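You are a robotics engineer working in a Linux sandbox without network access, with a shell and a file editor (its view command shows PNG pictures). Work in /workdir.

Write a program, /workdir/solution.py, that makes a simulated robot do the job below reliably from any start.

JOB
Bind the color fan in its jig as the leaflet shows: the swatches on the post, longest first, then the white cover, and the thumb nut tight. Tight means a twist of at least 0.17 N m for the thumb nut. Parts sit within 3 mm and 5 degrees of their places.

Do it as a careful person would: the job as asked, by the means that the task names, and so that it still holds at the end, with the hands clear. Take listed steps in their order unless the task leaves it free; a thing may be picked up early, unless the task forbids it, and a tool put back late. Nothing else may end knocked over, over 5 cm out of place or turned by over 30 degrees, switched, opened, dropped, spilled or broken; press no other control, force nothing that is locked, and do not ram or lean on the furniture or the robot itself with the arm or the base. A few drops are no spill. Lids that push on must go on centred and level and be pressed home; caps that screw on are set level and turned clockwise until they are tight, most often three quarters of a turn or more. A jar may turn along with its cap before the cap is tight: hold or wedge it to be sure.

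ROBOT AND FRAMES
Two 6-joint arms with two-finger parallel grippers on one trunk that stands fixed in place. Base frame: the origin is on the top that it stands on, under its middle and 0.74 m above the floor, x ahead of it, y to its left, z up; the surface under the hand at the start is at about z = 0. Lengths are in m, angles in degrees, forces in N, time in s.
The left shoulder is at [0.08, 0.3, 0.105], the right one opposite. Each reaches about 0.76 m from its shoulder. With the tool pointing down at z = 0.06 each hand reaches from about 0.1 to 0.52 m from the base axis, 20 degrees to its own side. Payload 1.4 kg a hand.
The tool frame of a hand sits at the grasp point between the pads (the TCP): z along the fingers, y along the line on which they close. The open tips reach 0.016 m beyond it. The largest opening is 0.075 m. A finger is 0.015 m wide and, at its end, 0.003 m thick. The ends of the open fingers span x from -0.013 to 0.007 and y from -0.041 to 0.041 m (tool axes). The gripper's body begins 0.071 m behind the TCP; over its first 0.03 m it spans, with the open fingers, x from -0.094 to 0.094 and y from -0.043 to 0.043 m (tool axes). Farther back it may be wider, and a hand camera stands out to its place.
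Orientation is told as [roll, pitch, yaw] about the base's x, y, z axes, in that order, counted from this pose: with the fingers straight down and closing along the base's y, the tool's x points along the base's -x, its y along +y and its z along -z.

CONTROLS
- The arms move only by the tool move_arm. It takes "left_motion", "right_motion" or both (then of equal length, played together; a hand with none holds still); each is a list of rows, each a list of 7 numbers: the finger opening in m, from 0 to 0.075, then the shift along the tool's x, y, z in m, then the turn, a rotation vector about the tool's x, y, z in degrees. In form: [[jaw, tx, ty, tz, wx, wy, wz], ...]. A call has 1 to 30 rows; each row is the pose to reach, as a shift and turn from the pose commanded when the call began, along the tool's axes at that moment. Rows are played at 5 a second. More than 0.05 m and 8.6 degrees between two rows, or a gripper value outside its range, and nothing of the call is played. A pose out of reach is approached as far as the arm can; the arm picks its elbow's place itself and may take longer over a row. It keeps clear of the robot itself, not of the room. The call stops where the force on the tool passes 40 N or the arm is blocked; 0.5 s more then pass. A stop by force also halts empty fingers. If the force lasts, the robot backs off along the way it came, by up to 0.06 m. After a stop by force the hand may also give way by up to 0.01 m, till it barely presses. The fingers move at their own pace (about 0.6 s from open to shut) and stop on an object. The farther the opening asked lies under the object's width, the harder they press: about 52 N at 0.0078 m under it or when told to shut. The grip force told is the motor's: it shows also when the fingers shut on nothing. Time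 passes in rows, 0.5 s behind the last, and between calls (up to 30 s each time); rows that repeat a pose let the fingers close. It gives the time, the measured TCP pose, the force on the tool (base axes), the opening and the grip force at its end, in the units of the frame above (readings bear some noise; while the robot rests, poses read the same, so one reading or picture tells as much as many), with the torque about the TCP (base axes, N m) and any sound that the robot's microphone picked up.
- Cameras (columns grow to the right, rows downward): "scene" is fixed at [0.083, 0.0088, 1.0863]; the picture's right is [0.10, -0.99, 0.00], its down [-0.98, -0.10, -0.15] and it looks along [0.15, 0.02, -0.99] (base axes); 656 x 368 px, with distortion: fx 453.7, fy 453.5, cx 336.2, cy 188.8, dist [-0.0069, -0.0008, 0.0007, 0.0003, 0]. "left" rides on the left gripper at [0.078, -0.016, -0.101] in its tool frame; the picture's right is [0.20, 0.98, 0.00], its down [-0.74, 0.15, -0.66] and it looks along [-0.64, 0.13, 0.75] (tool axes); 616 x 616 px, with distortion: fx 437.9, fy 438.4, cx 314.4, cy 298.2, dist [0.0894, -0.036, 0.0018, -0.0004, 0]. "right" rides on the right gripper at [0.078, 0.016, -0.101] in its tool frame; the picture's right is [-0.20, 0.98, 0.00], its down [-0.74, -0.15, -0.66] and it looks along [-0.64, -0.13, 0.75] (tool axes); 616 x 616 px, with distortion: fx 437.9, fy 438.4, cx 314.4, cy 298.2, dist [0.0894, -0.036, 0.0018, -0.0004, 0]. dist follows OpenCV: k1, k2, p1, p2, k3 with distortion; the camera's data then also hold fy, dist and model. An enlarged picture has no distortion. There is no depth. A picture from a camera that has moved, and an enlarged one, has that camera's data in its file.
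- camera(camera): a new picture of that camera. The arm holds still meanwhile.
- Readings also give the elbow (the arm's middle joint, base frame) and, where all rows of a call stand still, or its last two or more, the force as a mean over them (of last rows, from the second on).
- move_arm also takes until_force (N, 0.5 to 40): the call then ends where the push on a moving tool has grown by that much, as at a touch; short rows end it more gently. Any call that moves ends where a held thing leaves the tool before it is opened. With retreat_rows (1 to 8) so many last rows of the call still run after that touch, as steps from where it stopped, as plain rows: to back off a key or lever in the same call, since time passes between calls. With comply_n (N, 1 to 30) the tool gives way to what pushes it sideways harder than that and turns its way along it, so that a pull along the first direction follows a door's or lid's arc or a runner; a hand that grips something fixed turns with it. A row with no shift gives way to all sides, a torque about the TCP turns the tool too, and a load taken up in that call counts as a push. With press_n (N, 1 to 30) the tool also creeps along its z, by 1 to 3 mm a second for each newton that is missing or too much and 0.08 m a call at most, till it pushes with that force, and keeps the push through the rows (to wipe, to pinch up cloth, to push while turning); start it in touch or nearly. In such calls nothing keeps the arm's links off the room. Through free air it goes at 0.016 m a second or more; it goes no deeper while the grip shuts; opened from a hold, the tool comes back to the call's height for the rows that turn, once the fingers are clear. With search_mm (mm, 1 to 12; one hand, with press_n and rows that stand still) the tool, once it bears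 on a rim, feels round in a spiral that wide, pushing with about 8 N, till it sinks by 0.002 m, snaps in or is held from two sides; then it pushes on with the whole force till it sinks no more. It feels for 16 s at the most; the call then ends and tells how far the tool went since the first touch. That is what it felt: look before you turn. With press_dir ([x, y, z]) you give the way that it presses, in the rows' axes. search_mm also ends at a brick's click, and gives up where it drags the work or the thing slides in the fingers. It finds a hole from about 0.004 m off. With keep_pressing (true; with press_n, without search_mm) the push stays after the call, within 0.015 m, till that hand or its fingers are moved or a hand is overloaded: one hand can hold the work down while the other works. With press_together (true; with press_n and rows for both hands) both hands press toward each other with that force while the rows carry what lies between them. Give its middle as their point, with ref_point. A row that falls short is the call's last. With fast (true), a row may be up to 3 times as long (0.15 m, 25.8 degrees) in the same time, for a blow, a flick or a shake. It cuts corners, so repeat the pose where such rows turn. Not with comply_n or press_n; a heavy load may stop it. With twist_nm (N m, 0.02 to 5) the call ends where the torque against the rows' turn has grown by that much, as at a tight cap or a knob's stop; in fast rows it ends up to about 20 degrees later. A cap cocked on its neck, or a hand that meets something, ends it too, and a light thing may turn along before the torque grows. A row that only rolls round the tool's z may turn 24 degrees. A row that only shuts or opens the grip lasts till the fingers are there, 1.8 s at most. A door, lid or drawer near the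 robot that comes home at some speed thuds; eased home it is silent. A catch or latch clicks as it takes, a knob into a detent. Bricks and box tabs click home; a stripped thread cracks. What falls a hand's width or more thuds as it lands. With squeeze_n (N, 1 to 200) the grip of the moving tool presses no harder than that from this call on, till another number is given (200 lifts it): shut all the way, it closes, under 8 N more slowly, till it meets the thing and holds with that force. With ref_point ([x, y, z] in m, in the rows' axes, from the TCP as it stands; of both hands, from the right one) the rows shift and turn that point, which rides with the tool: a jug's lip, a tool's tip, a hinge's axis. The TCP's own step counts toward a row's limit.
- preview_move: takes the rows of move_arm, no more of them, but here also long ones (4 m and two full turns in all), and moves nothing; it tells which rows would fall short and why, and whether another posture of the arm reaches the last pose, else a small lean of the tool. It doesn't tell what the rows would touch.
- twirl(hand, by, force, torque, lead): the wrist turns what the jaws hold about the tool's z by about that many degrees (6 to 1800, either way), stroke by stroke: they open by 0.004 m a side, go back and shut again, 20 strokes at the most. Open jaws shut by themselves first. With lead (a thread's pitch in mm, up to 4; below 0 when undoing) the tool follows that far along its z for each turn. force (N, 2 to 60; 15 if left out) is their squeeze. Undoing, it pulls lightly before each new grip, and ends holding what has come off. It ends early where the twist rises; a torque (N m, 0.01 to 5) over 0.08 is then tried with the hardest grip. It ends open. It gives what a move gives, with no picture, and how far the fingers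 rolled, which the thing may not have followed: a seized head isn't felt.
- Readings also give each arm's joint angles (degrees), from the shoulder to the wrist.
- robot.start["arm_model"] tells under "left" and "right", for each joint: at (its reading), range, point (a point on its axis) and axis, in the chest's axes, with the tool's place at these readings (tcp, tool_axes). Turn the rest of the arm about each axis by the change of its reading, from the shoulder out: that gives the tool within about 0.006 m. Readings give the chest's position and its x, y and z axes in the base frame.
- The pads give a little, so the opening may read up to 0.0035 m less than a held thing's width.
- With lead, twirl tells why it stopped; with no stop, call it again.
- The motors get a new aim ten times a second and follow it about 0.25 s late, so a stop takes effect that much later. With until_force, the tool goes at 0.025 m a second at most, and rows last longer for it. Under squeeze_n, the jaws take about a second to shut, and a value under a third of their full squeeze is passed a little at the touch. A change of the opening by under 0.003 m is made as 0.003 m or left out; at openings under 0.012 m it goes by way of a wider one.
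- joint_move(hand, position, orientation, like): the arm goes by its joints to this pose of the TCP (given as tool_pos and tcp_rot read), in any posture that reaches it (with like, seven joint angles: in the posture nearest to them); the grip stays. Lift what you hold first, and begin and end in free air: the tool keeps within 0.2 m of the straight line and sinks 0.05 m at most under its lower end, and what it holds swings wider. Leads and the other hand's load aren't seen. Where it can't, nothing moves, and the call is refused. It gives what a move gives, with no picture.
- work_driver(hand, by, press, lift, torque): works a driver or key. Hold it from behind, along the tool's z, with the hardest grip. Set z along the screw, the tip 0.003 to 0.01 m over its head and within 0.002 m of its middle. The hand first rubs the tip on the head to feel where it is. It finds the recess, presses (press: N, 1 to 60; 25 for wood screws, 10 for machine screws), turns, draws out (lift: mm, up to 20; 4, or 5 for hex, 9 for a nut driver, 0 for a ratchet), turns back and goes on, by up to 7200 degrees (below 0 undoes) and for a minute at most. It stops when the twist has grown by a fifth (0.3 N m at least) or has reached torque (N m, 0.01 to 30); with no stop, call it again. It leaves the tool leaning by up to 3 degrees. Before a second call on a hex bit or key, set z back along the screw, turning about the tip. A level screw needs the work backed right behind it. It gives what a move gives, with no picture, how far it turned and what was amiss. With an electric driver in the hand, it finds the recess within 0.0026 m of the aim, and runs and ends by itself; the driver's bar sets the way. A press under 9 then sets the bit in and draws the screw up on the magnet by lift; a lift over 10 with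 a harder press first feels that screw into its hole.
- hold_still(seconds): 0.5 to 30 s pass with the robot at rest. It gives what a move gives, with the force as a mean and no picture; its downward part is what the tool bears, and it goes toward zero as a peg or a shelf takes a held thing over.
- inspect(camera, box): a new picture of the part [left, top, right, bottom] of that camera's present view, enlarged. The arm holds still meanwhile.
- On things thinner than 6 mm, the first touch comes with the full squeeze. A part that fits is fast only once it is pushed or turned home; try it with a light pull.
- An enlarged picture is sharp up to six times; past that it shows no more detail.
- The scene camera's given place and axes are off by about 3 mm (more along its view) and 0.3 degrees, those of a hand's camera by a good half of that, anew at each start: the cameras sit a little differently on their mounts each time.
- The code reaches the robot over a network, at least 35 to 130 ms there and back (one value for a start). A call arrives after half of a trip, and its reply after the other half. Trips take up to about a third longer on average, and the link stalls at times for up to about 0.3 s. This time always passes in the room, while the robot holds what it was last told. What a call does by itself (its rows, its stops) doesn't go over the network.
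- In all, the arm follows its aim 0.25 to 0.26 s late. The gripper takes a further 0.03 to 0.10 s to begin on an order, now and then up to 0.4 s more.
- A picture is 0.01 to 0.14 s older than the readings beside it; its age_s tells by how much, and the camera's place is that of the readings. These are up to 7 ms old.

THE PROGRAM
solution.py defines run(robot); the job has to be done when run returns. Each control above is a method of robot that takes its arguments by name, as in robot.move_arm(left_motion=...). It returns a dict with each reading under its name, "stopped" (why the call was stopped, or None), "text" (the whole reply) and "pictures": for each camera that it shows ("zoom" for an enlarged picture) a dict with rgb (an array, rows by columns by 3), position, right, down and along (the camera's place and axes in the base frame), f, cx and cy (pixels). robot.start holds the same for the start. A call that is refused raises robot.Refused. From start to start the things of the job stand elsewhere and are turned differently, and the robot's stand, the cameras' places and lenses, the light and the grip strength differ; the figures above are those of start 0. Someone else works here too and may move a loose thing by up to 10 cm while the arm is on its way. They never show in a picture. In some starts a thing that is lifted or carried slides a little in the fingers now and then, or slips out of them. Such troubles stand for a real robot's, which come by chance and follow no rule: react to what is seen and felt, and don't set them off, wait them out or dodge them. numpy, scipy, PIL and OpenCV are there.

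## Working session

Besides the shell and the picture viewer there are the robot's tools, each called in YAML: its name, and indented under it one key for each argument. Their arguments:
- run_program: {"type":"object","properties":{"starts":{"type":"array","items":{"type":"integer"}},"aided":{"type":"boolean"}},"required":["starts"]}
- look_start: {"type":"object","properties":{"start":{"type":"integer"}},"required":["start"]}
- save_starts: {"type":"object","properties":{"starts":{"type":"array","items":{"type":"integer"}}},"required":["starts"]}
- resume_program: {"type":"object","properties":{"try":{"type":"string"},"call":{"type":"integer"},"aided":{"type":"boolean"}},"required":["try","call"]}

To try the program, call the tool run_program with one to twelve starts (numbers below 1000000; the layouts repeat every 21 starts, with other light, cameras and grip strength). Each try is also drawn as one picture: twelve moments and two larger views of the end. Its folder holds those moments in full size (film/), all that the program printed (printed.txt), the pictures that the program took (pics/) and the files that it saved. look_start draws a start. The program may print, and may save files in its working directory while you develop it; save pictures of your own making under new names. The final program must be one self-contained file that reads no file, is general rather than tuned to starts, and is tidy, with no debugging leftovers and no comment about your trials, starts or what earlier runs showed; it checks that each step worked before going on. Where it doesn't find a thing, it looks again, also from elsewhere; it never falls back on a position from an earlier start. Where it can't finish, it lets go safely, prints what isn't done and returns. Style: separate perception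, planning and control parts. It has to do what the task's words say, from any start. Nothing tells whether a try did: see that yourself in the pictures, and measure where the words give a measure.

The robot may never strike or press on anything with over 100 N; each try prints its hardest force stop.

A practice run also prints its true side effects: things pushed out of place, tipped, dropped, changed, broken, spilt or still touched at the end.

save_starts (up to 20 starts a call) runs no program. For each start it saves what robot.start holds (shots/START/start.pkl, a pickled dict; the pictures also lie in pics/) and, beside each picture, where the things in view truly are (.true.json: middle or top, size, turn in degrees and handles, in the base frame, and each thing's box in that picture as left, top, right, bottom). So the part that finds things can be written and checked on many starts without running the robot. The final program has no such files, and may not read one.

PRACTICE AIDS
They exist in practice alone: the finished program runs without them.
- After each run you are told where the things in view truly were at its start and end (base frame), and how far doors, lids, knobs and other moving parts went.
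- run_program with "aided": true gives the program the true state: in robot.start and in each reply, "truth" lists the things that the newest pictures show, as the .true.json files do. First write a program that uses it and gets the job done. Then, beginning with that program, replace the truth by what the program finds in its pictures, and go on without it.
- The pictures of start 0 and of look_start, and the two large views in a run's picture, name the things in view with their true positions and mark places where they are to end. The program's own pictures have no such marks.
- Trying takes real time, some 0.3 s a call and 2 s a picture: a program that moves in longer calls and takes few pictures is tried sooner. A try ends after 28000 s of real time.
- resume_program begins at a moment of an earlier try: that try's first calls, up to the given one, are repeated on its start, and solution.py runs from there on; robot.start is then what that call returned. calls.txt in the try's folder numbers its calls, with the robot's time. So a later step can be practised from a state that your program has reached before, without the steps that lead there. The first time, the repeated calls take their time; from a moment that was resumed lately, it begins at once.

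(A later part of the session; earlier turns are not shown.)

run_program:
  starts: [2,4,5,6,8,9,11,12,15,16]

```text
start 2: the program ran to its end; ended at 603 s after 382 calls; force stops 0; side effects: none; picture: runs/022_start2/film.png
truly, at the start (base frame, m): red swatch middle [0.224, -0.334, 0.014], turned -111.0 degrees; orange swatch middle [0.313, 0.153, 0.014], turned -94.0 degrees; yellow swatch middle [0.178, 0.162, 0.014], turned -94.0 degrees; green swatch middle [0.288, -0.358, 0.014], turned -111.0 degrees; blue swatch middle [0.245, 0.158, 0.014], turned -94.0 degrees; fan front cover middle [0.161, -0.31, 0.014], turned -111.0 degrees; thumb nut middle [0.459, -0.017, 0.008], turned 5.0 degrees; drying rest middle [0.224, -0.334, 0.006], turned -111.0 degrees; drying rest middle [0.245, 0.158, 0.006], turned -94.0 degrees; fan back cover middle [0.318, -0.1, 0.028], turned -90.0 degrees; fan leaflet middle [0.616, -0.053, 0.133], turned -98.0 degrees
truly, at the end (base frame, m): red swatch middle [0.318, -0.093, 0.016], turned -90.0 degrees; orange swatch middle [0.318, -0.086, 0.02], turned -90.0 degrees; yellow swatch middle [0.318, -0.079, 0.024], turned -90.0 degrees; green swatch middle [0.318, -0.072, 0.028], turned -90.0 degrees; blue swatch middle [0.318, -0.065, 0.032], turned -90.0 degrees; fan front cover middle [0.318, -0.058, 0.036], turned -90.0 degrees; thumb nut middle [0.318, -0.025, 0.045], turned -166.0 degrees; drying rest middle [0.224, -0.334, 0.006], turned -111.0 degrees; drying rest middle [0.245, 0.158, 0.006], turned -94.0 degrees
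 SEATED True thumb nut [ -0.22   0.21  -0.59 | -0.19 -0.72 -0.01] p102 0.93 br 19/19 en 36/36 ho 17/24 si 20/20 t=593
The fan is bound and its nut is tight.
real time 2916

start 4: the program ran to its end; ended at 555 s after 373 calls; force stops 0; side effects: none; picture: runs/022_start4/film.png
truly, at the start (base frame, m): red swatch middle [0.296, -0.379, 0.014], turned -92.0 degrees; orange swatch middle [0.219, 0.166, 0.014], turned -60.0 degrees; yellow swatch middle [0.101, 0.099, 0.014], turned -60.0 degrees; green swatch middle [0.364, -0.382, 0.014], turned -92.0 degrees; blue swatch middle [0.16, 0.132, 0.014], turned -60.0 degrees; fan front cover middle [0.228, -0.377, 0.014], turned -92.0 degrees; thumb nut middle [0.115, -0.146, 0.008], turned -82.0 degrees; drying rest middle [0.296, -0.379, 0.006], turned -92.0 degrees; fan back cover middle [0.268, -0.1, 0.028], turned -90.0 degrees; fan leaflet middle [0.562, -0.035, 0.133], turned -103.0 degrees; drying rest middle [0.16, 0.132, 0.006], turned -60.0 degrees
truly, at the end (base frame, m): red swatch middle [0.268, -0.093, 0.016], turned -90.0 degrees; orange swatch middle [0.268, -0.086, 0.02], turned -90.0 degrees; yellow swatch middle [0.268, -0.079, 0.024], turned -90.0 degrees; green swatch middle [0.268, -0.072, 0.028], turned -90.0 degrees; blue swatch middle [0.268, -0.065, 0.032], turned -90.0 degrees; fan front cover middle [0.268, -0.058, 0.036], turned -90.0 degrees; thumb nut middle [0.268, -0.025, 0.045], turned 28.0 degrees; drying rest middle [0.296, -0.379, 0.006], turned -92.0 degrees; drying rest middle [0.16, 0.132, 0.006], turned -60.0 degrees
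 SEATED True thumb nut [ -0.15   0.14  -0.76 |  0.13 -0.28  0.00] p103 0.89 br 18/18 en 34/36 ho 15/24 si 20/20 t=545
The fan is bound and its nut is tight.
real time 2838

start 5: the program ran to its end; ended at 241 s after 166 calls; force stops 9, the hardest at 40 N; side effects: none; picture: runs/022_start5/film.png
truly, at the start (base frame, m): red swatch middle [0.549, -0.39, 0.014], turned -75.0 degrees; orange swatch middle [0.21, 0.087, 0.014], turned -17.0 degrees; yellow swatch middle [0.17, -0.043, 0.014], turned -17.0 degrees; green swatch middle [0.615, -0.372, 0.014], turned -75.0 degrees; blue swatch middle [0.19, 0.022, 0.014], turned -17.0 degrees; fan front cover middle [0.484, -0.407, 0.014], turned -75.0 degrees; thumb nut middle [0.709, -0.21, 0.008], turned 130.0 degrees; fan leaflet middle [0.558, 0.007, 0.133], turned -41.0 degrees; drying rest middle [0.19, 0.022, 0.006], turned -17.0 degrees; drying rest middle [0.549, -0.39, 0.006], turned -75.0 degrees; fan back cover middle [0.402, -0.164, 0.028], turned -45.0 degrees
truly, at the end (base frame, m): red swatch middle [0.397, -0.159, 0.016], turned -45.0 degrees; orange swatch middle [0.392, -0.155, 0.02], turned -45.0 degrees; yellow swatch middle [0.387, -0.149, 0.024], turned -45.0 degrees; green swatch middle [0.62, -0.374, 0.014], turned -75.0 degrees; blue swatch middle [0.19, 0.022, 0.014], turned -17.0 degrees; fan front cover middle [0.484, -0.407, 0.014], turned -75.0 degrees; thumb nut middle [0.709, -0.21, 0.008], turned 130.0 degrees
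Trouble: the right arm did not get where it was sent.
Not done: green swatch, blue swatch, white cover, thumb nut.
real time 874

start 6: the program ran to its end; ended at 594 s after 394 calls; force stops 0; side effects: none; picture: runs/022_start6/film.png
truly, at the start (base frame, m): red swatch middle [0.271, -0.443, 0.014], turned -93.0 degrees; orange swatch middle [0.298, 0.129, 0.014], turned -79.0 degrees; yellow swatch middle [0.165, 0.103, 0.014], turned -79.0 degrees; green swatch middle [0.339, -0.447, 0.014], turned -93.0 degrees; blue swatch middle [0.232, 0.116, 0.014], turned -79.0 degrees; fan front cover middle [0.203, -0.44, 0.014], turned -93.0 degrees; thumb nut middle [0.168, -0.145, 0.008], turned -26.0 degrees; drying rest middle [0.271, -0.443, 0.006], turned -93.0 degrees; drying rest middle [0.232, 0.116, 0.006], turned -79.0 degrees; fan back cover middle [0.318, -0.15, 0.028], turned -90.0 degrees
truly, at the end (base frame, m): red swatch middle [0.318, -0.143, 0.016], turned -90.0 degrees; orange swatch middle [0.318, -0.136, 0.02], turned -90.0 degrees; yellow swatch middle [0.318, -0.129, 0.024], turned -90.0 degrees; green swatch middle [0.318, -0.123, 0.028], turned -90.0 degrees; blue swatch middle [0.318, -0.115, 0.032], turned -90.0 degrees; fan front cover middle [0.318, -0.109, 0.036], turned -90.0 degrees; thumb nut middle [0.318, -0.075, 0.045], turned 80.0 degrees; drying rest middle [0.271, -0.443, 0.006], turned -93.0 degrees; fan back cover middle [0.318, -0.15, 0.028], turned -90.0 degrees; drying rest middle [0.232, 0.116, 0.006], turned -79.0 degrees
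 SEATED True thumb nut [ -0.08   0.21  -0.89 |  0.05 -0.09  0.00] p115 0.94 br 19/19 en 36/36 ho 19/24 si 19/20 t=584
The fan is bound and its nut is tight.
real time 2610

start 8: the program ran to its end; ended at 561 s after 392 calls; force stops 0; side effects: none; picture: runs/022_start8/film.png
truly, at the start (base frame, m): red swatch middle [0.224, -0.377, 0.014], turned -109.0 degrees; orange swatch middle [0.402, 0.151, 0.014], turned -70.0 degrees; yellow swatch middle [0.274, 0.105, 0.014], turned -70.0 degrees; green swatch middle [0.289, -0.399, 0.014], turned -109.0 degrees; blue swatch middle [0.338, 0.128, 0.014], turned -70.0 degrees; fan front cover middle [0.16, -0.355, 0.014], turned -109.0 degrees; thumb nut middle [0.392, -0.018, 0.008], turned -120.0 degrees; drying rest middle [0.224, -0.377, 0.006], turned -109.0 degrees; drying rest middle [0.338, 0.128, 0.006], turned -70.0 degrees; fan back cover middle [0.318, -0.15, 0.028], turned -90.0 degrees
truly, at the end (base frame, m): red swatch middle [0.318, -0.143, 0.016], turned -90.0 degrees; orange swatch middle [0.318, -0.136, 0.02], turned -90.0 degrees; yellow swatch middle [0.318, -0.129, 0.024], turned -90.0 degrees; green swatch middle [0.318, -0.122, 0.028], turned -90.0 degrees; blue swatch middle [0.318, -0.115, 0.032], turned -91.0 degrees; fan front cover middle [0.318, -0.108, 0.036], turned -90.0 degrees; thumb nut middle [0.318, -0.075, 0.045], turned -19.0 degrees; drying rest middle [0.224, -0.377, 0.006], turned -109.0 degrees; fan back cover middle [0.318, -0.15, 0.028], turned -90.0 degrees
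 SEATED True thumb nut [ -0.28   0.34  -0.41 | -0.07 -0.82 -0.00] p113 0.92 br 19/19 en 36/36 ho 17/24 si 19/20 t=551
The fan is bound and its nut is tight.
real time 2529

start 9: the program ran to its end; ended at 545 s after 395 calls; force stops 0; side effects: none; picture: runs/022_start9/film.png
truly, at the start (base frame, m): red swatch middle [0.521, -0.362, 0.014], turned -60.0 degrees; orange swatch middle [0.236, 0.081, 0.014], turned -50.0 degrees; yellow swatch middle [0.131, -0.005, 0.014], turned -50.0 degrees; green swatch middle [0.58, -0.328, 0.014], turned -60.0 degrees; blue swatch middle [0.184, 0.038, 0.014], turned -50.0 degrees; fan front cover middle [0.462, -0.396, 0.014], turned -60.0 degrees; thumb nut middle [0.333, -0.008, 0.008], turned 31.0 degrees; fan back cover middle [0.402, -0.164, 0.028], turned -45.0 degrees; drying rest middle [0.521, -0.362, 0.006], turned -60.0 degrees; fan leaflet middle [0.587, 0.049, 0.133], turned -39.0 degrees; drying rest middle [0.184, 0.038, 0.006], turned -50.0 degrees
truly, at the end (base frame, m): red swatch middle [0.396, -0.159, 0.016], turned -45.0 degrees; orange swatch middle [0.392, -0.154, 0.02], turned -45.0 degrees; yellow swatch middle [0.386, -0.149, 0.024], turned -45.0 degrees; green swatch middle [0.382, -0.144, 0.028], turned -45.0 degrees; blue swatch middle [0.377, -0.139, 0.032], turned -45.0 degrees; fan front cover middle [0.372, -0.135, 0.036], turned -45.0 degrees; thumb nut middle [0.349, -0.111, 0.045], turned 122.0 degrees
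 SEATED True thumb nut [ -0.11   0.13  -0.92 |  0.01 -0.60  0.00] p114 0.92 br 19/19 en 34/36 ho 18/24 si 20/20 t=536
The fan is bound and its nut is tight.
real time 2605

start 11: the program ran to its end; ended at 654 s after 465 calls; force stops 0; side effects: none; picture: runs/022_start11/film.png
truly, at the start (base frame, m): red swatch middle [0.578, -0.51, 0.014], turned -77.0 degrees; orange swatch middle [0.299, -0.032, 0.014], turned -69.0 degrees; yellow swatch middle [0.172, -0.081, 0.014], turned -69.0 degrees; green swatch middle [0.644, -0.495, 0.014], turned -77.0 degrees; blue swatch middle [0.236, -0.057, 0.014], turned -69.0 degrees; fan front cover middle [0.511, -0.525, 0.014], turned -77.0 degrees; thumb nut middle [0.429, -0.07, 0.008], turned -70.0 degrees; drying rest middle [0.236, -0.057, 0.006], turned -69.0 degrees; drying rest middle [0.578, -0.51, 0.006], turned -77.0 degrees; fan leaflet middle [0.665, -0.05, 0.133], turned -34.0 degrees
truly, at the end (base frame, m): red swatch middle [0.467, -0.229, 0.016], turned -45.0 degrees; orange swatch middle [0.462, -0.224, 0.02], turned -45.0 degrees; yellow swatch middle [0.457, -0.22, 0.024], turned -45.0 degrees; green swatch middle [0.452, -0.214, 0.028], turned -45.0 degrees; blue swatch middle [0.447, -0.209, 0.032], turned -45.0 degrees; fan front cover middle [0.443, -0.205, 0.036], turned -45.0 degrees; thumb nut middle [0.419, -0.181, 0.045], turned -109.0 degrees
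 SEATED True thumb nut [ -0.25   0.19   0.03 | -0.16 -0.43  0.01] p136 0.93 br 19/19 en 36/36 ho 20/24 si 17/20 t=645
The fan is bound and its nut is tight.
real time 3113

start 12: the program ran to its end; ended at 591 s after 414 calls; force stops 0; side effects: none; picture: runs/022_start12/film.png
truly, at the start (base frame, m): red swatch middle [0.247, -0.358, 0.014], turned -81.0 degrees; orange swatch middle [0.324, 0.136, 0.014], turned -82.0 degrees; yellow swatch middle [0.189, 0.117, 0.014], turned -82.0 degrees; green swatch middle [0.314, -0.348, 0.014], turned -81.0 degrees; blue swatch middle [0.256, 0.127, 0.014], turned -82.0 degrees; fan front cover middle [0.18, -0.368, 0.014], turned -81.0 degrees; thumb nut middle [0.386, 0.018, 0.008], turned -57.0 degrees; drying rest middle [0.247, -0.358, 0.006], turned -81.0 degrees; fan leaflet middle [0.563, -0.118, 0.133], turned -89.0 degrees; drying rest middle [0.256, 0.127, 0.006], turned -82.0 degrees; fan back cover middle [0.268, -0.1, 0.028], turned -90.0 degrees
truly, at the end (base frame, m): red swatch middle [0.268, -0.093, 0.016], turned -90.0 degrees; orange swatch middle [0.268, -0.086, 0.02], turned -90.0 degrees; yellow swatch middle [0.268, -0.079, 0.024], turned -90.0 degrees; green swatch middle [0.268, -0.072, 0.028], turned -90.0 degrees; blue swatch middle [0.268, -0.065, 0.032], turned -90.0 degrees; fan front cover middle [0.268, -0.058, 0.036], turned -90.0 degrees; thumb nut middle [0.268, -0.025, 0.045], turned -92.0 degrees; drying rest middle [0.247, -0.358, 0.006], turned -81.0 degrees; drying rest middle [0.256, 0.127, 0.006], turned -82.0 degrees
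 SEATED True thumb nut [ -0.04   0.11  -0.10 | -0.28 -0.58 -0.00] p122 0.95 br 19/19 en 35/36 ho 21/24 si 19/20 t=583
The fan is bound and its nut is tight.
real time 2574

start 15: the program ran to its end; ended at 581 s after 381 calls; force stops 0; side effects: none; picture: runs/022_start15/film.png
truly, at the start (base frame, m): red swatch middle [0.24, -0.419, 0.014], turned -96.0 degrees; orange swatch middle [0.311, 0.089, 0.014], turned -85.0 degrees; yellow swatch middle [0.176, 0.078, 0.014], turned -85.0 degrees; green swatch middle [0.308, -0.426, 0.014], turned -96.0 degrees; blue swatch middle [0.243, 0.084, 0.014], turned -85.0 degrees; fan front cover middle [0.172, -0.413, 0.014], turned -96.0 degrees; thumb nut middle [0.42, -0.126, 0.008], turned -72.0 degrees; drying rest middle [0.24, -0.419, 0.006], turned -96.0 degrees; drying rest middle [0.243, 0.084, 0.006], turned -85.0 degrees; fan back cover middle [0.318, -0.15, 0.028], turned -90.0 degrees
truly, at the end (base frame, m): red swatch middle [0.318, -0.143, 0.016], turned -90.0 degrees; orange swatch middle [0.318, -0.136, 0.02], turned -90.0 degrees; yellow swatch middle [0.318, -0.129, 0.024], turned -90.0 degrees; green swatch middle [0.318, -0.122, 0.028], turned -90.0 degrees; blue swatch middle [0.318, -0.115, 0.032], turned -90.0 degrees; fan front cover middle [0.318, -0.108, 0.036], turned -90.0 degrees; thumb nut middle [0.318, -0.075, 0.045], turned 169.0 degrees; drying rest middle [0.24, -0.419, 0.006], turned -96.0 degrees; fan back cover middle [0.318, -0.15, 0.028], turned -90.0 degrees
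 SEATED True thumb nut [ -0.22   0.27  -1.14 |  0.15 -0.82 -0.00] p108 0.96 br 18/18 en 36/36 ho 23/24 si 17/20 t=571
The fan is bound and its nut is tight.
real time 2827

start 16: the program ran to its end; ended at 574 s after 362 calls; force stops 0; side effects: none; picture: runs/022_start16/film.png
truly, at the start (base frame, m): red swatch middle [0.251, -0.411, 0.014], turned -102.0 degrees; orange swatch middle [0.452, 0.134, 0.014], turned -85.0 degrees; yellow swatch middle [0.317, 0.121, 0.014], turned -85.0 degrees; green swatch middle [0.317, -0.425, 0.014], turned -102.0 degrees; blue swatch middle [0.385, 0.128, 0.014], turned -85.0 degrees; fan front cover middle [0.184, -0.396, 0.014], turned -102.0 degrees; thumb nut middle [0.175, -0.147, 0.008], turned -32.0 degrees; drying rest middle [0.251, -0.411, 0.006], turned -102.0 degrees; drying rest middle [0.385, 0.128, 0.006], turned -85.0 degrees; fan back cover middle [0.268, -0.15, 0.028], turned -90.0 degrees; fan leaflet middle [0.496, -0.189, 0.133], turned -94.0 degrees
truly, at the end (base frame, m): red swatch middle [0.268, -0.142, 0.016], turned -90.0 degrees; orange swatch middle [0.268, -0.135, 0.02], turned -90.0 degrees; yellow swatch middle [0.268, -0.128, 0.024], turned -90.0 degrees; green swatch middle [0.268, -0.121, 0.028], turned -90.0 degrees; blue swatch middle [0.268, -0.114, 0.032], turned -90.0 degrees; fan front cover middle [0.268, -0.107, 0.036], turned -90.0 degrees; thumb nut middle [0.268, -0.075, 0.045], turned 78.0 degrees; drying rest middle [0.251, -0.411, 0.006], turned -102.0 degrees; fan back cover middle [0.268, -0.15, 0.028], turned -90.0 degrees
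 SEATED True thumb nut [ -0.40   0.18  -0.85 |  0.36 -0.87 -0.03] p96 0.93 br 19/19 en 35/36 ho 19/24 si 19/20 t=564
The fan is bound and its nut is tight.
real time 2571
```

```bash
cd /workdir
grep -n -A60 "PLAN green" runs/022_start5/log.txt | cut -c1-190 | head -70; for s in 2 4 6 8 9 11 12 15 16; do echo "== $s"; grep -E "Trouble|!|STRAIN|SEATED False" runs/022_start$s/log.txt | cut -c1-170; done
```

```text
65:#140 PLAN green swatch right x35 h-180 p-20 r0 d2.5 
66- locate p41 (606 -325 17.7 y-74.9 l1.7) 1.00 en 26/26 ho 24/24 si 123/123
67- follow (607 -324 9.6 y-74.7 l0.2) tips [38.7 16.4 32.5] p42 1.00 en 15/15 ho 24/24 si 97/97
68- follow (609 -324 14.3 y-74.9 l0.1) tips [38.9 12.4  9.3] p43 1.00 en 16/16 ho 24/24 si 88/88
69-   ! nudge stopped in row 2 (right hand): the force on the tool passed its limit at 40 N (the readings are from after the stop); the commanded pose is now the measured one
70-   ! grip stopped in row 2 (right hand): the force on the tool passed its limit at 40 N (the readings are from after the stop); the commanded pose is now the measured one
71-Trouble: stopped in row 2 (right hand): the force on the tool passed its limit at 40 N (the readings are from after the stop); the commanded pose is now the measured one.
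72-Trouble: stopped in row 4 (right hand): the force on the tool passed its limit at 40 N (the readings are from after the stop); the commanded pose is now the measured one.
73-Trouble: stopped in row 2 (right hand): the force on the tool passed its limit at 40 N (the readings are from after the stop); the commanded pose is now the measured one.
74-Trouble: stopped in row 2 (right hand): the force on the tool passed its limit at 40 N (the readings are from after the stop); the commanded pose is now the measured one.
75-Trouble: stopped in row 1 (right hand): the force on the tool passed its limit at 40 N (the readings are from after the stop); the commanded pose is now the measured one.
76-Trouble: stopped in row 4 (right hand): the force on the tool passed its limit at 40 N (the readings are from after the stop); the commanded pose is now the measured one.
77-Trouble: stopped in row 5 (right hand): the force on the tool passed its limit at 40 N (the readings are from after the stop); the commanded pose is now the measured one.
78-Trouble: stopped in row 3 (right hand): the force on the tool passed its limit at 40 N (the readings are from after the stop); the commanded pose is now the measured one.
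79-Trouble: stopped in row 4 (right hand): the force on the tool passed its limit at 40 N (the readings are from after the stop); the commanded pose is now the measured one.
80:#161 PLAN green swatch right x5 h-180 p-30 r0 d2.5 (350 -240 0.0 y-45.0 l0.0)
81- locate p44 (624 -422 22.3 y104.4 l27.4) 0.96 en 9/13 si 97/97
82-Trouble: the right arm did not get where it was sent.
83-Not done: green swatch, blue swatch, white cover, thumb nut.
84-real time 874
== 2
Trouble: stopped in row 6 (right hand): the held thing left the tool; the commanded pose is now the measured one.
 #377 STRAIN 0.27 free [0.06, 0.06, 0.04, 0.08, 0.05, 0.12, 0.06, 0.06, 0.05, 0.1, 0.1]
== 4
 SEATED False yellow swatch [ -0.38   0.10  14.60 |  0.87  6.50  0.16] p32 0.96 en 21/22 ho 17/24 si 134/134 t=143
Trouble: the yellow swatch is not seen on its seat.
 SEATED False yellow swatch [ -0.47   0.16  14.66 | -0.47  5.83  0.14] p35 0.96 en 21/21 ho 18/24 si 101/101 t=162
 #368 STRAIN 0.39 free [0.09, 0.1, 0.11, 0.08, 0.1, 0.12, 0.11, 0.11, 0.06, 0.07, 0.07, 0.14]
== 6
 #389 STRAIN 0.33 free [0.05, 0.05, 0.1, 0.06, 0.09, 0.06, 0.02, 0.11, 0.08, 0.08, 0.11, 0.09]
== 8
   ! grip the hand does not get to the white cover
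Trouble: the hand does not get to the white cover.
 #387 STRAIN 0.34 free [0.09, 0.07, -0.02, 0.08, 0.06, 0.1, 0.07, 0.07, 0.09, 0.06, 0.01]
== 9
 SEATED False red swatch [  0.05   0.13   0.62 |  0.08 -0.04  0.17] p11 0.80 en 13/42 ho 14/24 si 158/166 t=48
Trouble: the red swatch is not seen on its seat.
   ! follow the green swatch is not where it was a moment ago
   ! grip the green swatch is not where it was a moment ago
Trouble: the green swatch is not where it was a moment ago.
   ! follow the green swatch is not where it was a moment ago
   ! grip the green swatch is not where it was a moment ago
Trouble: the green swatch is not where it was a moment ago.
 #390 STRAIN 0.40 free [0.07, 0.1, 0.1, 0.09, 0.06, 0.14, 0.08, 0.1, 0.1, 0.14, 0.1, 0.14]
== 11
   ! grip the hand does not get to the red swatch
Trouble: the hand does not get to the red swatch.
Trouble: stopped in row 4 (right hand): the held thing left the tool; the commanded pose is now the measured one.
   ! follow the orange swatch is not where it was a moment ago
   ! grip the orange swatch is not where it was a moment ago
Trouble: the orange swatch is not where it was a moment ago.
   ! grip the fingers missed the green swatch
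Trouble: the fingers missed the green swatch.
Trouble: stopped in row 7 (right hand): the held thing left the tool; the commanded pose is now the measured one.
 #460 STRAIN 0.35 free [0.03, 0.02, 0.06, 0.07, 0.06, -0.02, 0.04, 0.08, 0.05, 0.06, 0.07]
== 12
 #410 STRAIN 0.30 free [0.13, 0.07, 0.07, 0.1, 0.07, 0.05, 0.08, 0.06, 0.1, 0.08, 0.09, 0.09]
== 15
 #376 STRAIN 0.36 free [0.04, 0.08, 0.08, 0.05, 0.08, 0.08, 0.05, 0.07, 0.1, 0.11, 0.05, 0.14, 0.12]
== 16
 #357 STRAIN 0.33 free [0.09, 0.0, 0.1, 0.08, 0.08, 0.07, 0.07, 0.04, 0.08, 0.05, 0.08]
```

View /workdir/runs/022_start5/film.png

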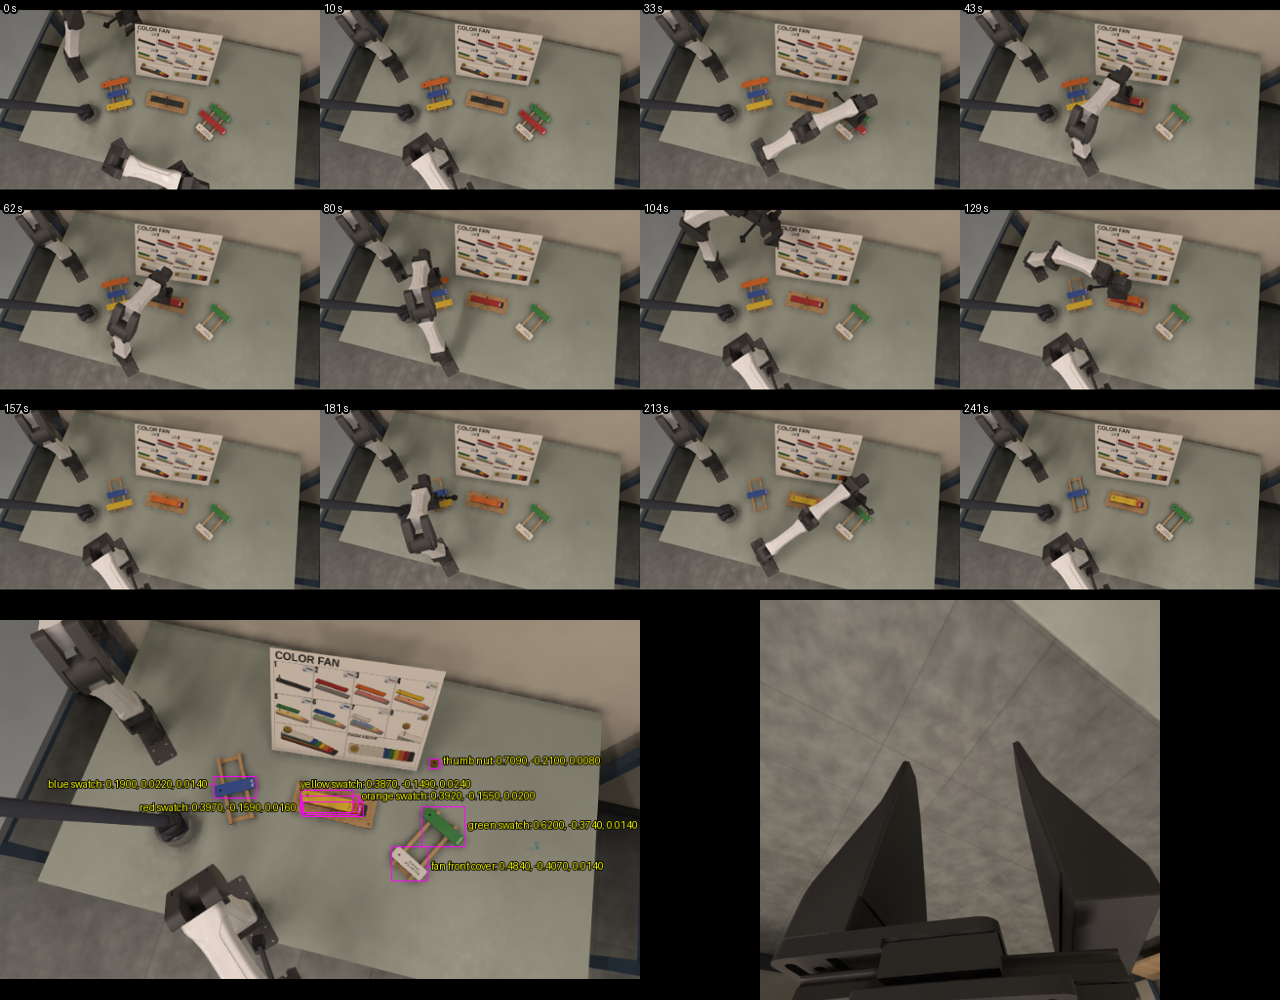

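```bash
cd /workdir; sed -n 140,166p runs/022_start5/calls.log | sed -e 's/stopped in row/ROW/g; s/(right hand): the force on the tool passed its limit at 40 N (the readings are from after the stop); the commanded pose is now the measured one//g' | cut -c1-330; python dev/v.py 022_start5 41 42 43 44
```

```text
 2.9 140 199.4 move_arm r 2x jaw 46 [-3.0, -0.4, -16.0] [-0.2, -0.0, -0.1]  -> [381.8, -136.4, 91.1] [-3.3, -9.2, 136.5] F [-1.0, -1.7, -3.4] T [0.01, -0.06, 0.06] q [29.1, 16.5, 92.3, 70.9, 80.2, -107.2] 45.8 0.1  
 3.0 141 201.1 move_arm r 3x jaw 50 [0.0, 0.0, 0.0] [0.0, 0.0, 0.0]  -> [381.8, -137.3, 92.8] [-3.2, -9.3, 136.4] F [-1.2, -0.6, 0.0] T [0.01, 0.0, -0.02] q [28.9, 16.5, 91.9, 71.4, 80.2, -107.2] 49.9 0.2  
 7.7 142 204.1 move_arm r 12x jaw 50 [314.9, -5.0, -48.8] [1.6, 32.8, 30.8]  -> [612.9, -354.3, 91.8] [-9.3, 20.8, 102.6] F [3.9, 0.5, 0.3] T [-0.02, -0.02, 0.0] q [4.2, 58.1, 32.6, 76.5, 108.9, -102.2] 49.9 0.0  
 1.8 143 camera {'camera': 'right'}
 4.7 144 205.9 move_arm r 5x jaw 50 [-10.9, -2.0, 32.5] [-5.0, -0.5, -1.7]  -> [634.6, -352.2, 67.3] [-10.6, 21.5, 102.0] F [-7.5, -0.8, -3.6] T [0.14, -0.86, -0.04] q [4.4, 68.9, 17.5, 79.4, 109.4, -102.1] 49.9 0.1  right hand out of reach, approached as far as the arm can: row 3 (row 3: joint 4 at its end (1 is at the shoulder
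 2.1 145 camera {'camera': 'right'}
 6.0 146 208.7 move_arm r 10x jaw 50 [-11.0, 14.5, 20.8] [-4.9, -1.1, -1.8]  -> [633.8, -354.1, 48.7] [-9.0, 21.8, 102.4] F [-26.1, -2.0, -8.2] T [0.13, -1.16, -0.04] q [4.3, 68.5, 22.6, 76.2, 109.9, -102.1] 49.9 0.1  
 1.5 147 camera {'camera': 'right'}
 2.7 148 209.8 move_arm r 5x jaw 50 [-5.9, 9.7, 7.3] [-3.7, -1.1, -1.4]  -> [636.7, -355.5, 43.5] [-9.4, 22.5, 102.2] F [-8.2, -0.1, -1.8] T [-0.06, -0.06, 0.03] q [4.3, 68.2, 24.8, 73.9, 110.6, -102.1] 49.9 0.0 ROW 2  stops so far: 1, the hardest at 40 N
 4.8 149 211.3 move_arm r 4x jaw 50 [5.7, -1.4, -13.8] [0.0, 0.0, -0.0]  -> [633.8, -355.6, 44.8] [-8.2, 23.5, 102.7] F [-5.4, 1.1, -2.6] T [0.03, 0.08, -0.05] q [4.6, 68.8, 23.6, 75.4, 111.7, -102.2] 49.6 0.0 ROW 4  stops so far: 2, the hardest at 40 N
 3.8 150 212.8 move_arm r 4x jaw 50 [5.9, -1.1, -13.8] [0.0, 0.0, 0.0]  -> [632.3, -355.6, 45.7] [-8.0, 23.0, 102.8] F [-27.7, -1.9, -7.2] T [0.0, -0.5, -0.03] q [4.5, 68.3, 24.1, 75.6, 111.3, -102.2] 49.9 0.0  stops so far: 2, the hardest at 40 N
 3.3 151 213.6 move_arm r 5x jaw 50 [19.4, -9.3, -44.4] [4.6, 1.0, 1.8]  -> [634.1, -355.4, 42.8] [-8.0, 23.7, 102.8] F [8.3, 0.8, 0.4] T [-0.02, 0.06, -0.01] q [4.7, 69.2, 23.2, 75.5, 111.9, -102.2] 49.9 0.1 ROW 2  stops so far: 3, the hardest at 40 N
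 4.4 152 215.0 move_arm r 4x jaw 50 [5.9, -1.0, -13.7] [0.0, 0.0, 0.0]  -> [632.2, -356.0, 44.5] [-7.6, 23.7, 102.9] F [-31.0, -3.9, -8.2] T [0.11, -0.32, -0.03] q [4.7, 68.7, 23.9, 75.7, 112.0, -102.2] 49.6 0.0  stops so far: 3, the hardest at 40 N
 3.9 153 215.9 move_arm r 6x jaw 50 [21.2, -9.1, -45.2] [4.7, 1.1, 2.1]  -> [632.3, -355.7, 45.3] [-7.6, 24.5, 103.0] F [-31.1, -3.0, -3.8] T [0.1, -0.08, -0.01] q [4.9, 68.6, 24.1, 75.5, 112.8, -102.2] 49.6 0.0 ROW 2  stops so far: 4, the hardest at 40 N
 3.1 154 216.6 move_arm r 4x jaw 50 [6.1, -0.9, -13.7] [0.0, 0.0, 0.0]  -> [631.9, -355.8, 36.1] [-6.4, 24.6, 103.6] F [8.2, 0.8, 0.0] T [0.04, 0.12, 0.03] q [4.9, 70.2, 23.0, 76.0, 113.1, -102.2] 49.9 0.1 ROW 1  stops so far: 5, the hardest at 40 N
 9.1 155 218.2 move_arm r 4x jaw 50 [6.2, -0.6, -13.7] [0.0, 0.0, -0.0]  -> [632.5, -355.4, 41.9] [-6.3, 26.8, 103.9] F [-3.2, 0.6, -2.9] T [-0.06, 0.08, 0.0] q [5.5, 69.4, 24.3, 75.2, 115.3, -102.4] 49.9 0.3 ROW 4  stops so far: 6, the hardest at 40 N
 7.8 156 219.6 move_arm r 4x jaw 50 [6.7, -0.6, -13.4] [0.0, -0.0, 0.0]  -> [635.6, -356.7, 54.4] [-8.6, 26.1, 102.6] F [-18.0, -2.7, -5.3] T [-0.06, -0.54, -0.03] q [5.1, 68.8, 22.6, 75.6, 114.3, -102.4] 49.9 0.2  stops so far: 6, the hardest at 40 N
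 5.2 157 221.2 move_arm r 5x jaw 50 [18.1, -7.3, -35.8] [3.7, 0.8, 1.8]  -> [634.7, -353.9, 61.8] [-9.2, 25.6, 102.6] F [-9.0, -0.8, -3.3] T [0.04, -0.04, 0.0] q [5.3, 67.4, 23.4, 75.7, 113.8, -102.3] 49.9 0.0 ROW 5  stops so far: 7, the hardest at 40 N
 5.1 158 222.4 move_arm r 4x jaw 50 [6.4, -1.3, -13.5] [0.0, 0.0, 0.0]  -> [634.2, -356.1, 46.1] [-7.6, 25.6, 103.1] F [-5.7, -0.8, -0.3] T [-0.01, -0.05, 0.02] q [5.1, 69.3, 23.1, 75.5, 114.0, -102.3] 49.9 0.1 ROW 3  stops so far: 8, the hardest at 40 N
 6.5 159 224.0 move_arm r 4x jaw 50 [6.4, -0.9, -13.5] [0.0, 0.0, 0.0]  -> [631.5, -354.9, 31.1] [-5.3, 26.3, 104.3] F [1.8, 1.5, -3.2] T [0.06, -0.01, 0.0] q [5.5, 70.5, 24.3, 75.1, 115.0, -102.3] 49.9 0.2 ROW 4  stops so far: 9, the hardest at 40 N
 5.6 160 225.6 move_arm r 4x jaw 50 [6.6, -0.4, -13.5] [0.0, 0.0, 0.0]  -> [632.3, -354.9, 51.4] [-7.3, 26.4, 103.3] F [-2.2, -0.1, -1.4] T [-0.01, -0.25, 0.07] q [5.4, 68.6, 23.5, 76.0, 114.8, -102.2] 49.9 0.1  stops so far: 9, the hardest at 40 N
 4.2 161 227.4 move_arm r 5x jaw 50 [18.9, -7.2, -37.6] [3.9, 0.8, 1.8]  -> [634.3, -355.7, 69.5] [-9.7, 26.3, 102.2] F [-6.2, -0.4, -6.6] T [-0.01, -0.35, 0.03] q [5.2, 66.8, 23.2, 76.0, 114.4, -102.3] 49.9 0.1  stops so far: 9, the hardest at 40 N
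 7.4 162 231.5 move_arm r 2x jaw 50 [-25.1, 9.5, -39.3] [-1.9, 3.9, -0.1]  -> [616.5, -320.6, 107.8] [-11.3, 30.1, 100.0] F [7.5, 2.0, 0.8] T [0.19, -0.23, 0.07] q [10.3, 61.9, 25.9, 79.4, 119.6, -96.1] 49.9 0.0  stops so far: 9, the hardest at 40 N
 1.5 163 camera {'camera': 'right'}
17.8 164 239.2 move_arm r 30x jaw 50 [71.0, 547.0, -103.5] [41.4, -18.2, -167.7]  -> [70.9, -480.6, 166.0] [-2.7, -2.6, -83.7] F [0.1, -1.0, 1.0] T [0.0, -0.02, 0.03] q [-84.0, -11.9, 105.5, 83.8, 92.7, -0.3] 49.9 0.0  stops so far: 9, the hardest at 40 N
 3.4 165 240.2 move_arm r 2x jaw 50 [1.1, -19.8, -0.0] [0.2, 0.0, 6.2]  -> [50.7, -481.8, 165.9] [-2.7, -2.6, -89.9] F [-0.1, -1.0, 0.5] T [0.0, 0.0, -0.02] q [-90.4, -11.6, 105.3, 83.8, 92.7, -0.5] 49.9 0.1  stops so far: 9, the hardest at 40 N
 1.8 166 241.0 move_arm r 1x jaw 50 [1.8, 10.8, 27.2] [-2.7, 0.5, 0.1]  -> [58.9, -481.4, 139.7] [0.0, -2.0, -89.9] F [0.1, -1.3, 1.3] T [0.04, -0.02, 0.02] q [-90.2, -11.9, 111.6, 78.3, 90.0, -0.3] 49.9 0.1  stops so far: 9, the hardest at 40 N
```

View /workdir/m.png

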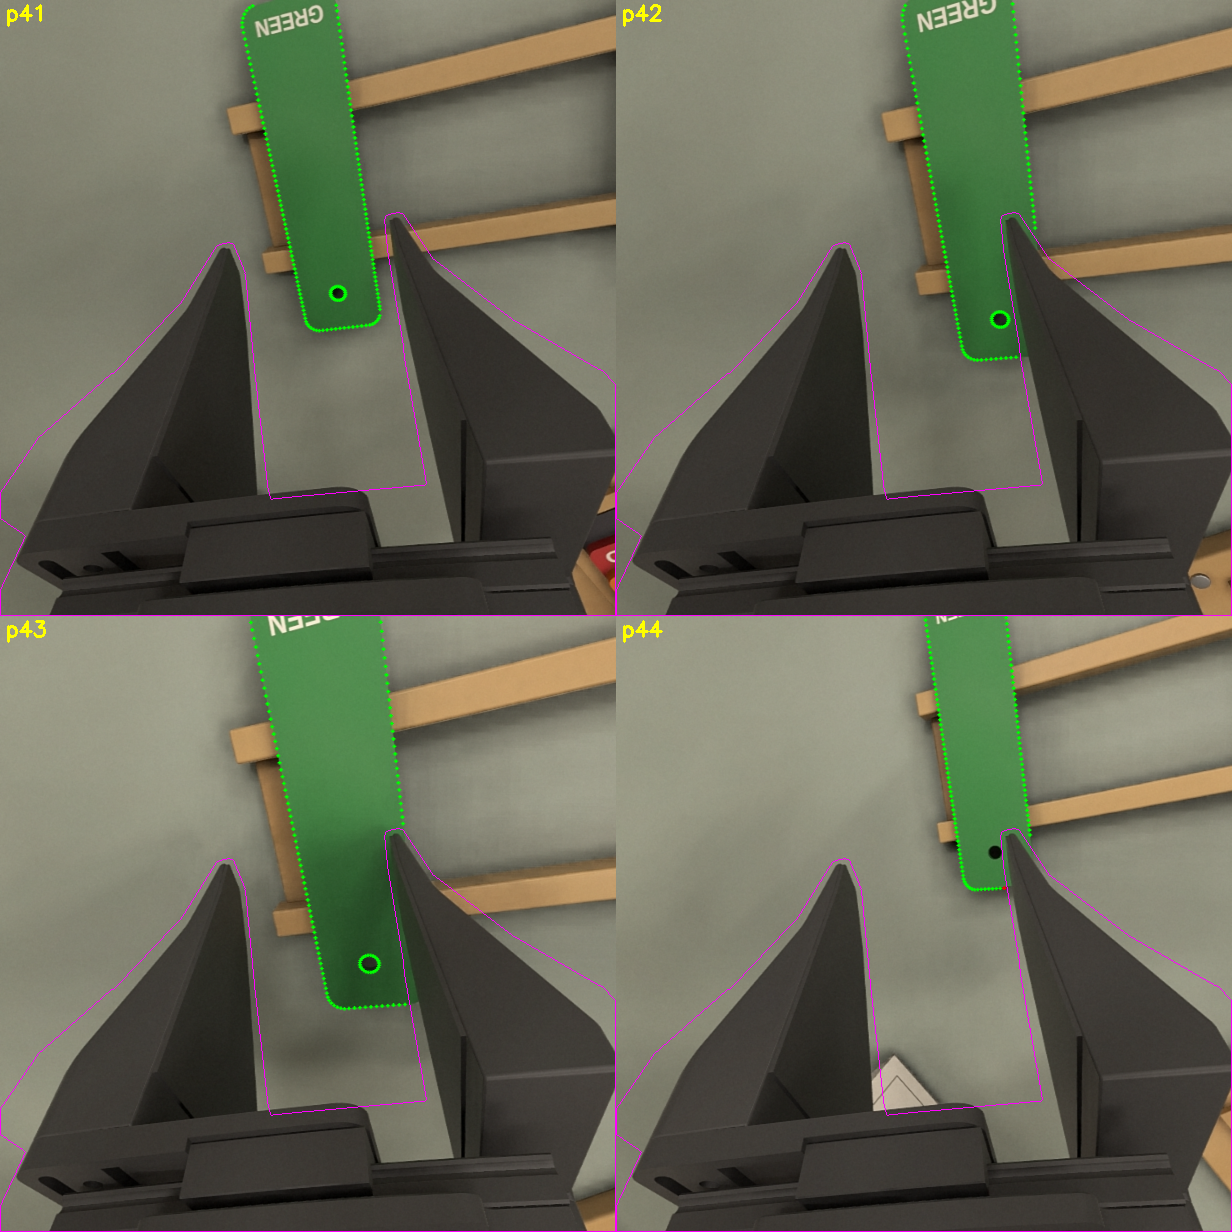

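```bash
cd /workdir; echo == 4; awk '/PLAN yellow/{f=1} /PLAN green/{f=0} f' runs/022_start4/log.txt | sed 's/ | p[0-9]* [01].*//' | cut -c1-130; echo == 8; awk '/PLAN white/{f=1} /Trouble/{if(f){print;exit}} f' runs/022_start8/log.txt | cut -c1-140; echo == 9; awk '/PLAN green/{f=1} /held/{f=0} f' runs/022_start9/log.txt | cut -c1-140
```

```text
== 4
#85 PLAN yellow swatch left x50 h0 p10 r0 d2.5 
 locate p23 (78 147 12.9 y-60.3 l0.3) 1.00 en 21/21 ho 9/9 si 121/121
 follow (78 147 11.9 y-60.1 l0.2) tips [47.8  0.2 21.5] p24 1.00 en 23/23 ho 24/24 si 136/136
 follow (78 147 11.9 y-60.2 l0.3) tips [50.5  0.6  6.9] p25 0.99 en 25/26 ho 24/24 si 136/136
 follow (77 147 11.9 y-60.3 l0.3) tips [50.1  1.3 -2.2] p26 1.00 en 35/35 ho 24/24 si 138/138
 held [ 48.89   0.26   5.11 depth 3.1 p28 1.00 ho 24/24 si 38/38
 #101 post [ -1.47  -1.67  75.17 |  0.26 -0.25 -0.12] lag [0. 0. 0.] held [48.9  0.3  5.1] jig [-0.  -0.5  0.4]
 #103 post [  1.83   0.55  59.71 |  0.27 -0.18 -0.15] lag [ 0.3 -2.   3.2] held [48.9  0.3  5.1] jig [ 0.3 -0.6  0.8]
 #105 post [  0.12   0.14  49.49 |  0.03 -0.02 -0.15] lag [ 0.4 -2.   2.5] held [48.9  0.3  5.1] jig [ 0.6 -0.4  0.7]
 #106 nudged [  0.49   0.30  42.20 | -0.36 -0.23  0.08] lag [ 0.9 -2.4  4.9]
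 #107 nudged [  0.55   0.09  35.10 | -0.26 -0.32 -0.01] lag [ 0.9 -2.9  9.1]
 #108 nudged [  0.21   0.48  30.78 |  0.33 -0.42 -0.00] lag [ 1.3 -2.9 14.9]
 SEATED False yellow swatch [ -0.38   0.10  14.60 |  0.87  6.50  0.16] p32 0.96 en 21/22 ho 17/24 si 134/134 t=143
Trouble: the yellow swatch is not seen on its seat.
#112 PLAN yellow swatch right x35 h-180 p-0 r0 d-0.0 
 locate p33 (267 -24 37.1 y-89.7 l6.6) 0.93 en 21/21 ho 13/24 si 110/110
#117 PLAN yellow swatch right x35 h-180 p-0 r0 d-0.0 
 locate p34 (267 -24 37.6 y-89.9 l6.8) 0.97 en 21/21 ho 19/24 si 101/101
 SEATED False yellow swatch [ -0.47   0.16  14.66 | -0.47  5.83  0.14] p35 0.96 en 21/21 ho 18/24 si 101/101 t=162
 follow (267 -24 37.4 y-90.0 l6.7) tips [34.6 -0.9 21.4] p36 0.94 en 21/21 ho 15/24 si 110/110
 follow (267 -23 37.1 y-89.9 l6.7) tips [35.6 -0.  11.7] p37 0.96 en 21/21 ho 17/24 si 112/112
 follow (266 -23 36.9 y-89.9 l6.7) tips [36.2  0.6 -0.7] p38 0.93 en 21/21 ho 14/24 si 113/115
 held [-36.28  -0.31  13.97 depth 2.1 p40 0.92 en 19/19 ho 19/24 si 22/22
 #129 post [ -0.12   0.69  36.91 |  0.04  6.71 -0.53] lag [-1.2 -0.3  0.5] held [-36.3  -0.3  14. ] jig [-1.5 -0.3  0.4]
 #130 nudged [ -0.59   0.14  36.25 |  0.29  3.16 -0.28] lag [-1.4  0.1  5.4]
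 #131 dabbed [  0.24  -0.17  32.31 | -0.13  1.14  0.10] lag [-1.4 -0.3  1.9]
 #132 nudged [  0.25   0.37  25.12 | -0.08  0.26 -0.02] lag [-1.  -0.3  3. ]
 SEATED True yellow swatch [  0.28   0.77   0.43 | -0.02 -0.45 -0.31] p41 0.93 en 17/21 ho 17/24 si 111/111 t=177
== 8
#179 PLAN white cover right x45 h0 p-20 r0 d-0.0 
 locate p60 (166 -320 11.5 y-108.4 l0.9) 1.00 en 42/42 ho 24/24 si 96/96
 follow (166 -320 11.7 y-108.6 l0.5) tips [44.5  1.2 24.6] p61 1.00 en 42/42 ho 24/24 si 96/96
 follow (166 -319 11.6 y-108.6 l0.8) tips [44.2  0.3 19.1] p62 1.00 en 42/42 ho 24/24 si 96/96
 follow (166 -319 11.6 y-108.5 l0.9) tips [44.2  0.3 19.1] p63 1.00 en 42/42 ho 24/24 si 96/96
 follow (166 -319 11.4 y-108.5 l0.9) tips [44.7  0.7 17.8] p64 1.00 en 42/42 ho 24/24 si 96/96
 follow (166 -319 11.4 y-108.5 l1.0) tips [44.7  0.6 17.8] p65 1.00 en 42/42 ho 24/24 si 96/96
 follow (166 -319 11.4 y-108.5 l1.0) tips [44.7  0.6 17.8] p66 1.00 en 42/42 ho 24/24 si 96/96
   ! grip the hand does not get to the white cover
Trouble: the hand does not get to the white cover.
== 9
#134 PLAN green swatch right x5 h0 p20 r0 d2.5 
 locate p44 (556 -278 9.3 y-60.2 l0.9) 0.99 br 14/14 en 42/42 ho 24/24 si 122/124
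 follow (557 -277 10.1 y-60.3 l0.6) tips [ 7.5  0.  19.7] p45 1.00 br 16/16 en 42/42 ho 24/24 si 124/124
   ! follow the green swatch is not where it was a moment ago
   ! grip the green swatch is not where it was a moment ago
Trouble: the green swatch is not where it was a moment ago.
#143 PLAN green swatch right x35 h0 p20 r0 d2.5 
 locate p47 (557 -277 10.5 y-60.3 l0.5) 1.00 en 21/21 ho 24/24 si 120/120
 follow (558 -276 11.2 y-60.2 l0.5) tips [34.1 -0.7 24.5] p48 1.00 en 42/42 ho 24/24 si 124/124
 follow (557 -276 10.3 y-60.3 l0.6) tips [35.4 -0.9  7.1] p49 1.00 br 14/14 en 42/42 ho 24/24 si 124/124
   ! follow the green swatch is not where it was a moment ago
   ! grip the green swatch is not where it was a moment ago
Trouble: the green swatch is not where it was a moment ago.
#153 PLAN green swatch right x0 h-180 p-20 r0 d2.5 
 locate p51 (556 -275 11.4 y-59.9 l1.1) 0.99 en 21/21 ho 22/24 si 97/97
 follow (556 -275 11.6 y-60.0 l0.6) tips [-0.2  2.6 28.4] p52 1.00 en 21/21 ho 24/24 si 86/86
 follow (555 -276 11.7 y-60.0 l0.7) tips [-0.1  0.5  7.1] p53 1.00 en 21/21 ho 24/24 si 83/83
 follow (555 -275 11.4 y-60.0 l0.7) tips [-0.1  0.8  0.6] p54 1.00 en 21/21 ho 24/24 si 81/81
 follow (555 -275 11.4 y-60.0 l0.6) tips [-0.3 -0.2 -0.8] p55 1.00 en 21/21 ho 24/24 si 81/81
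```

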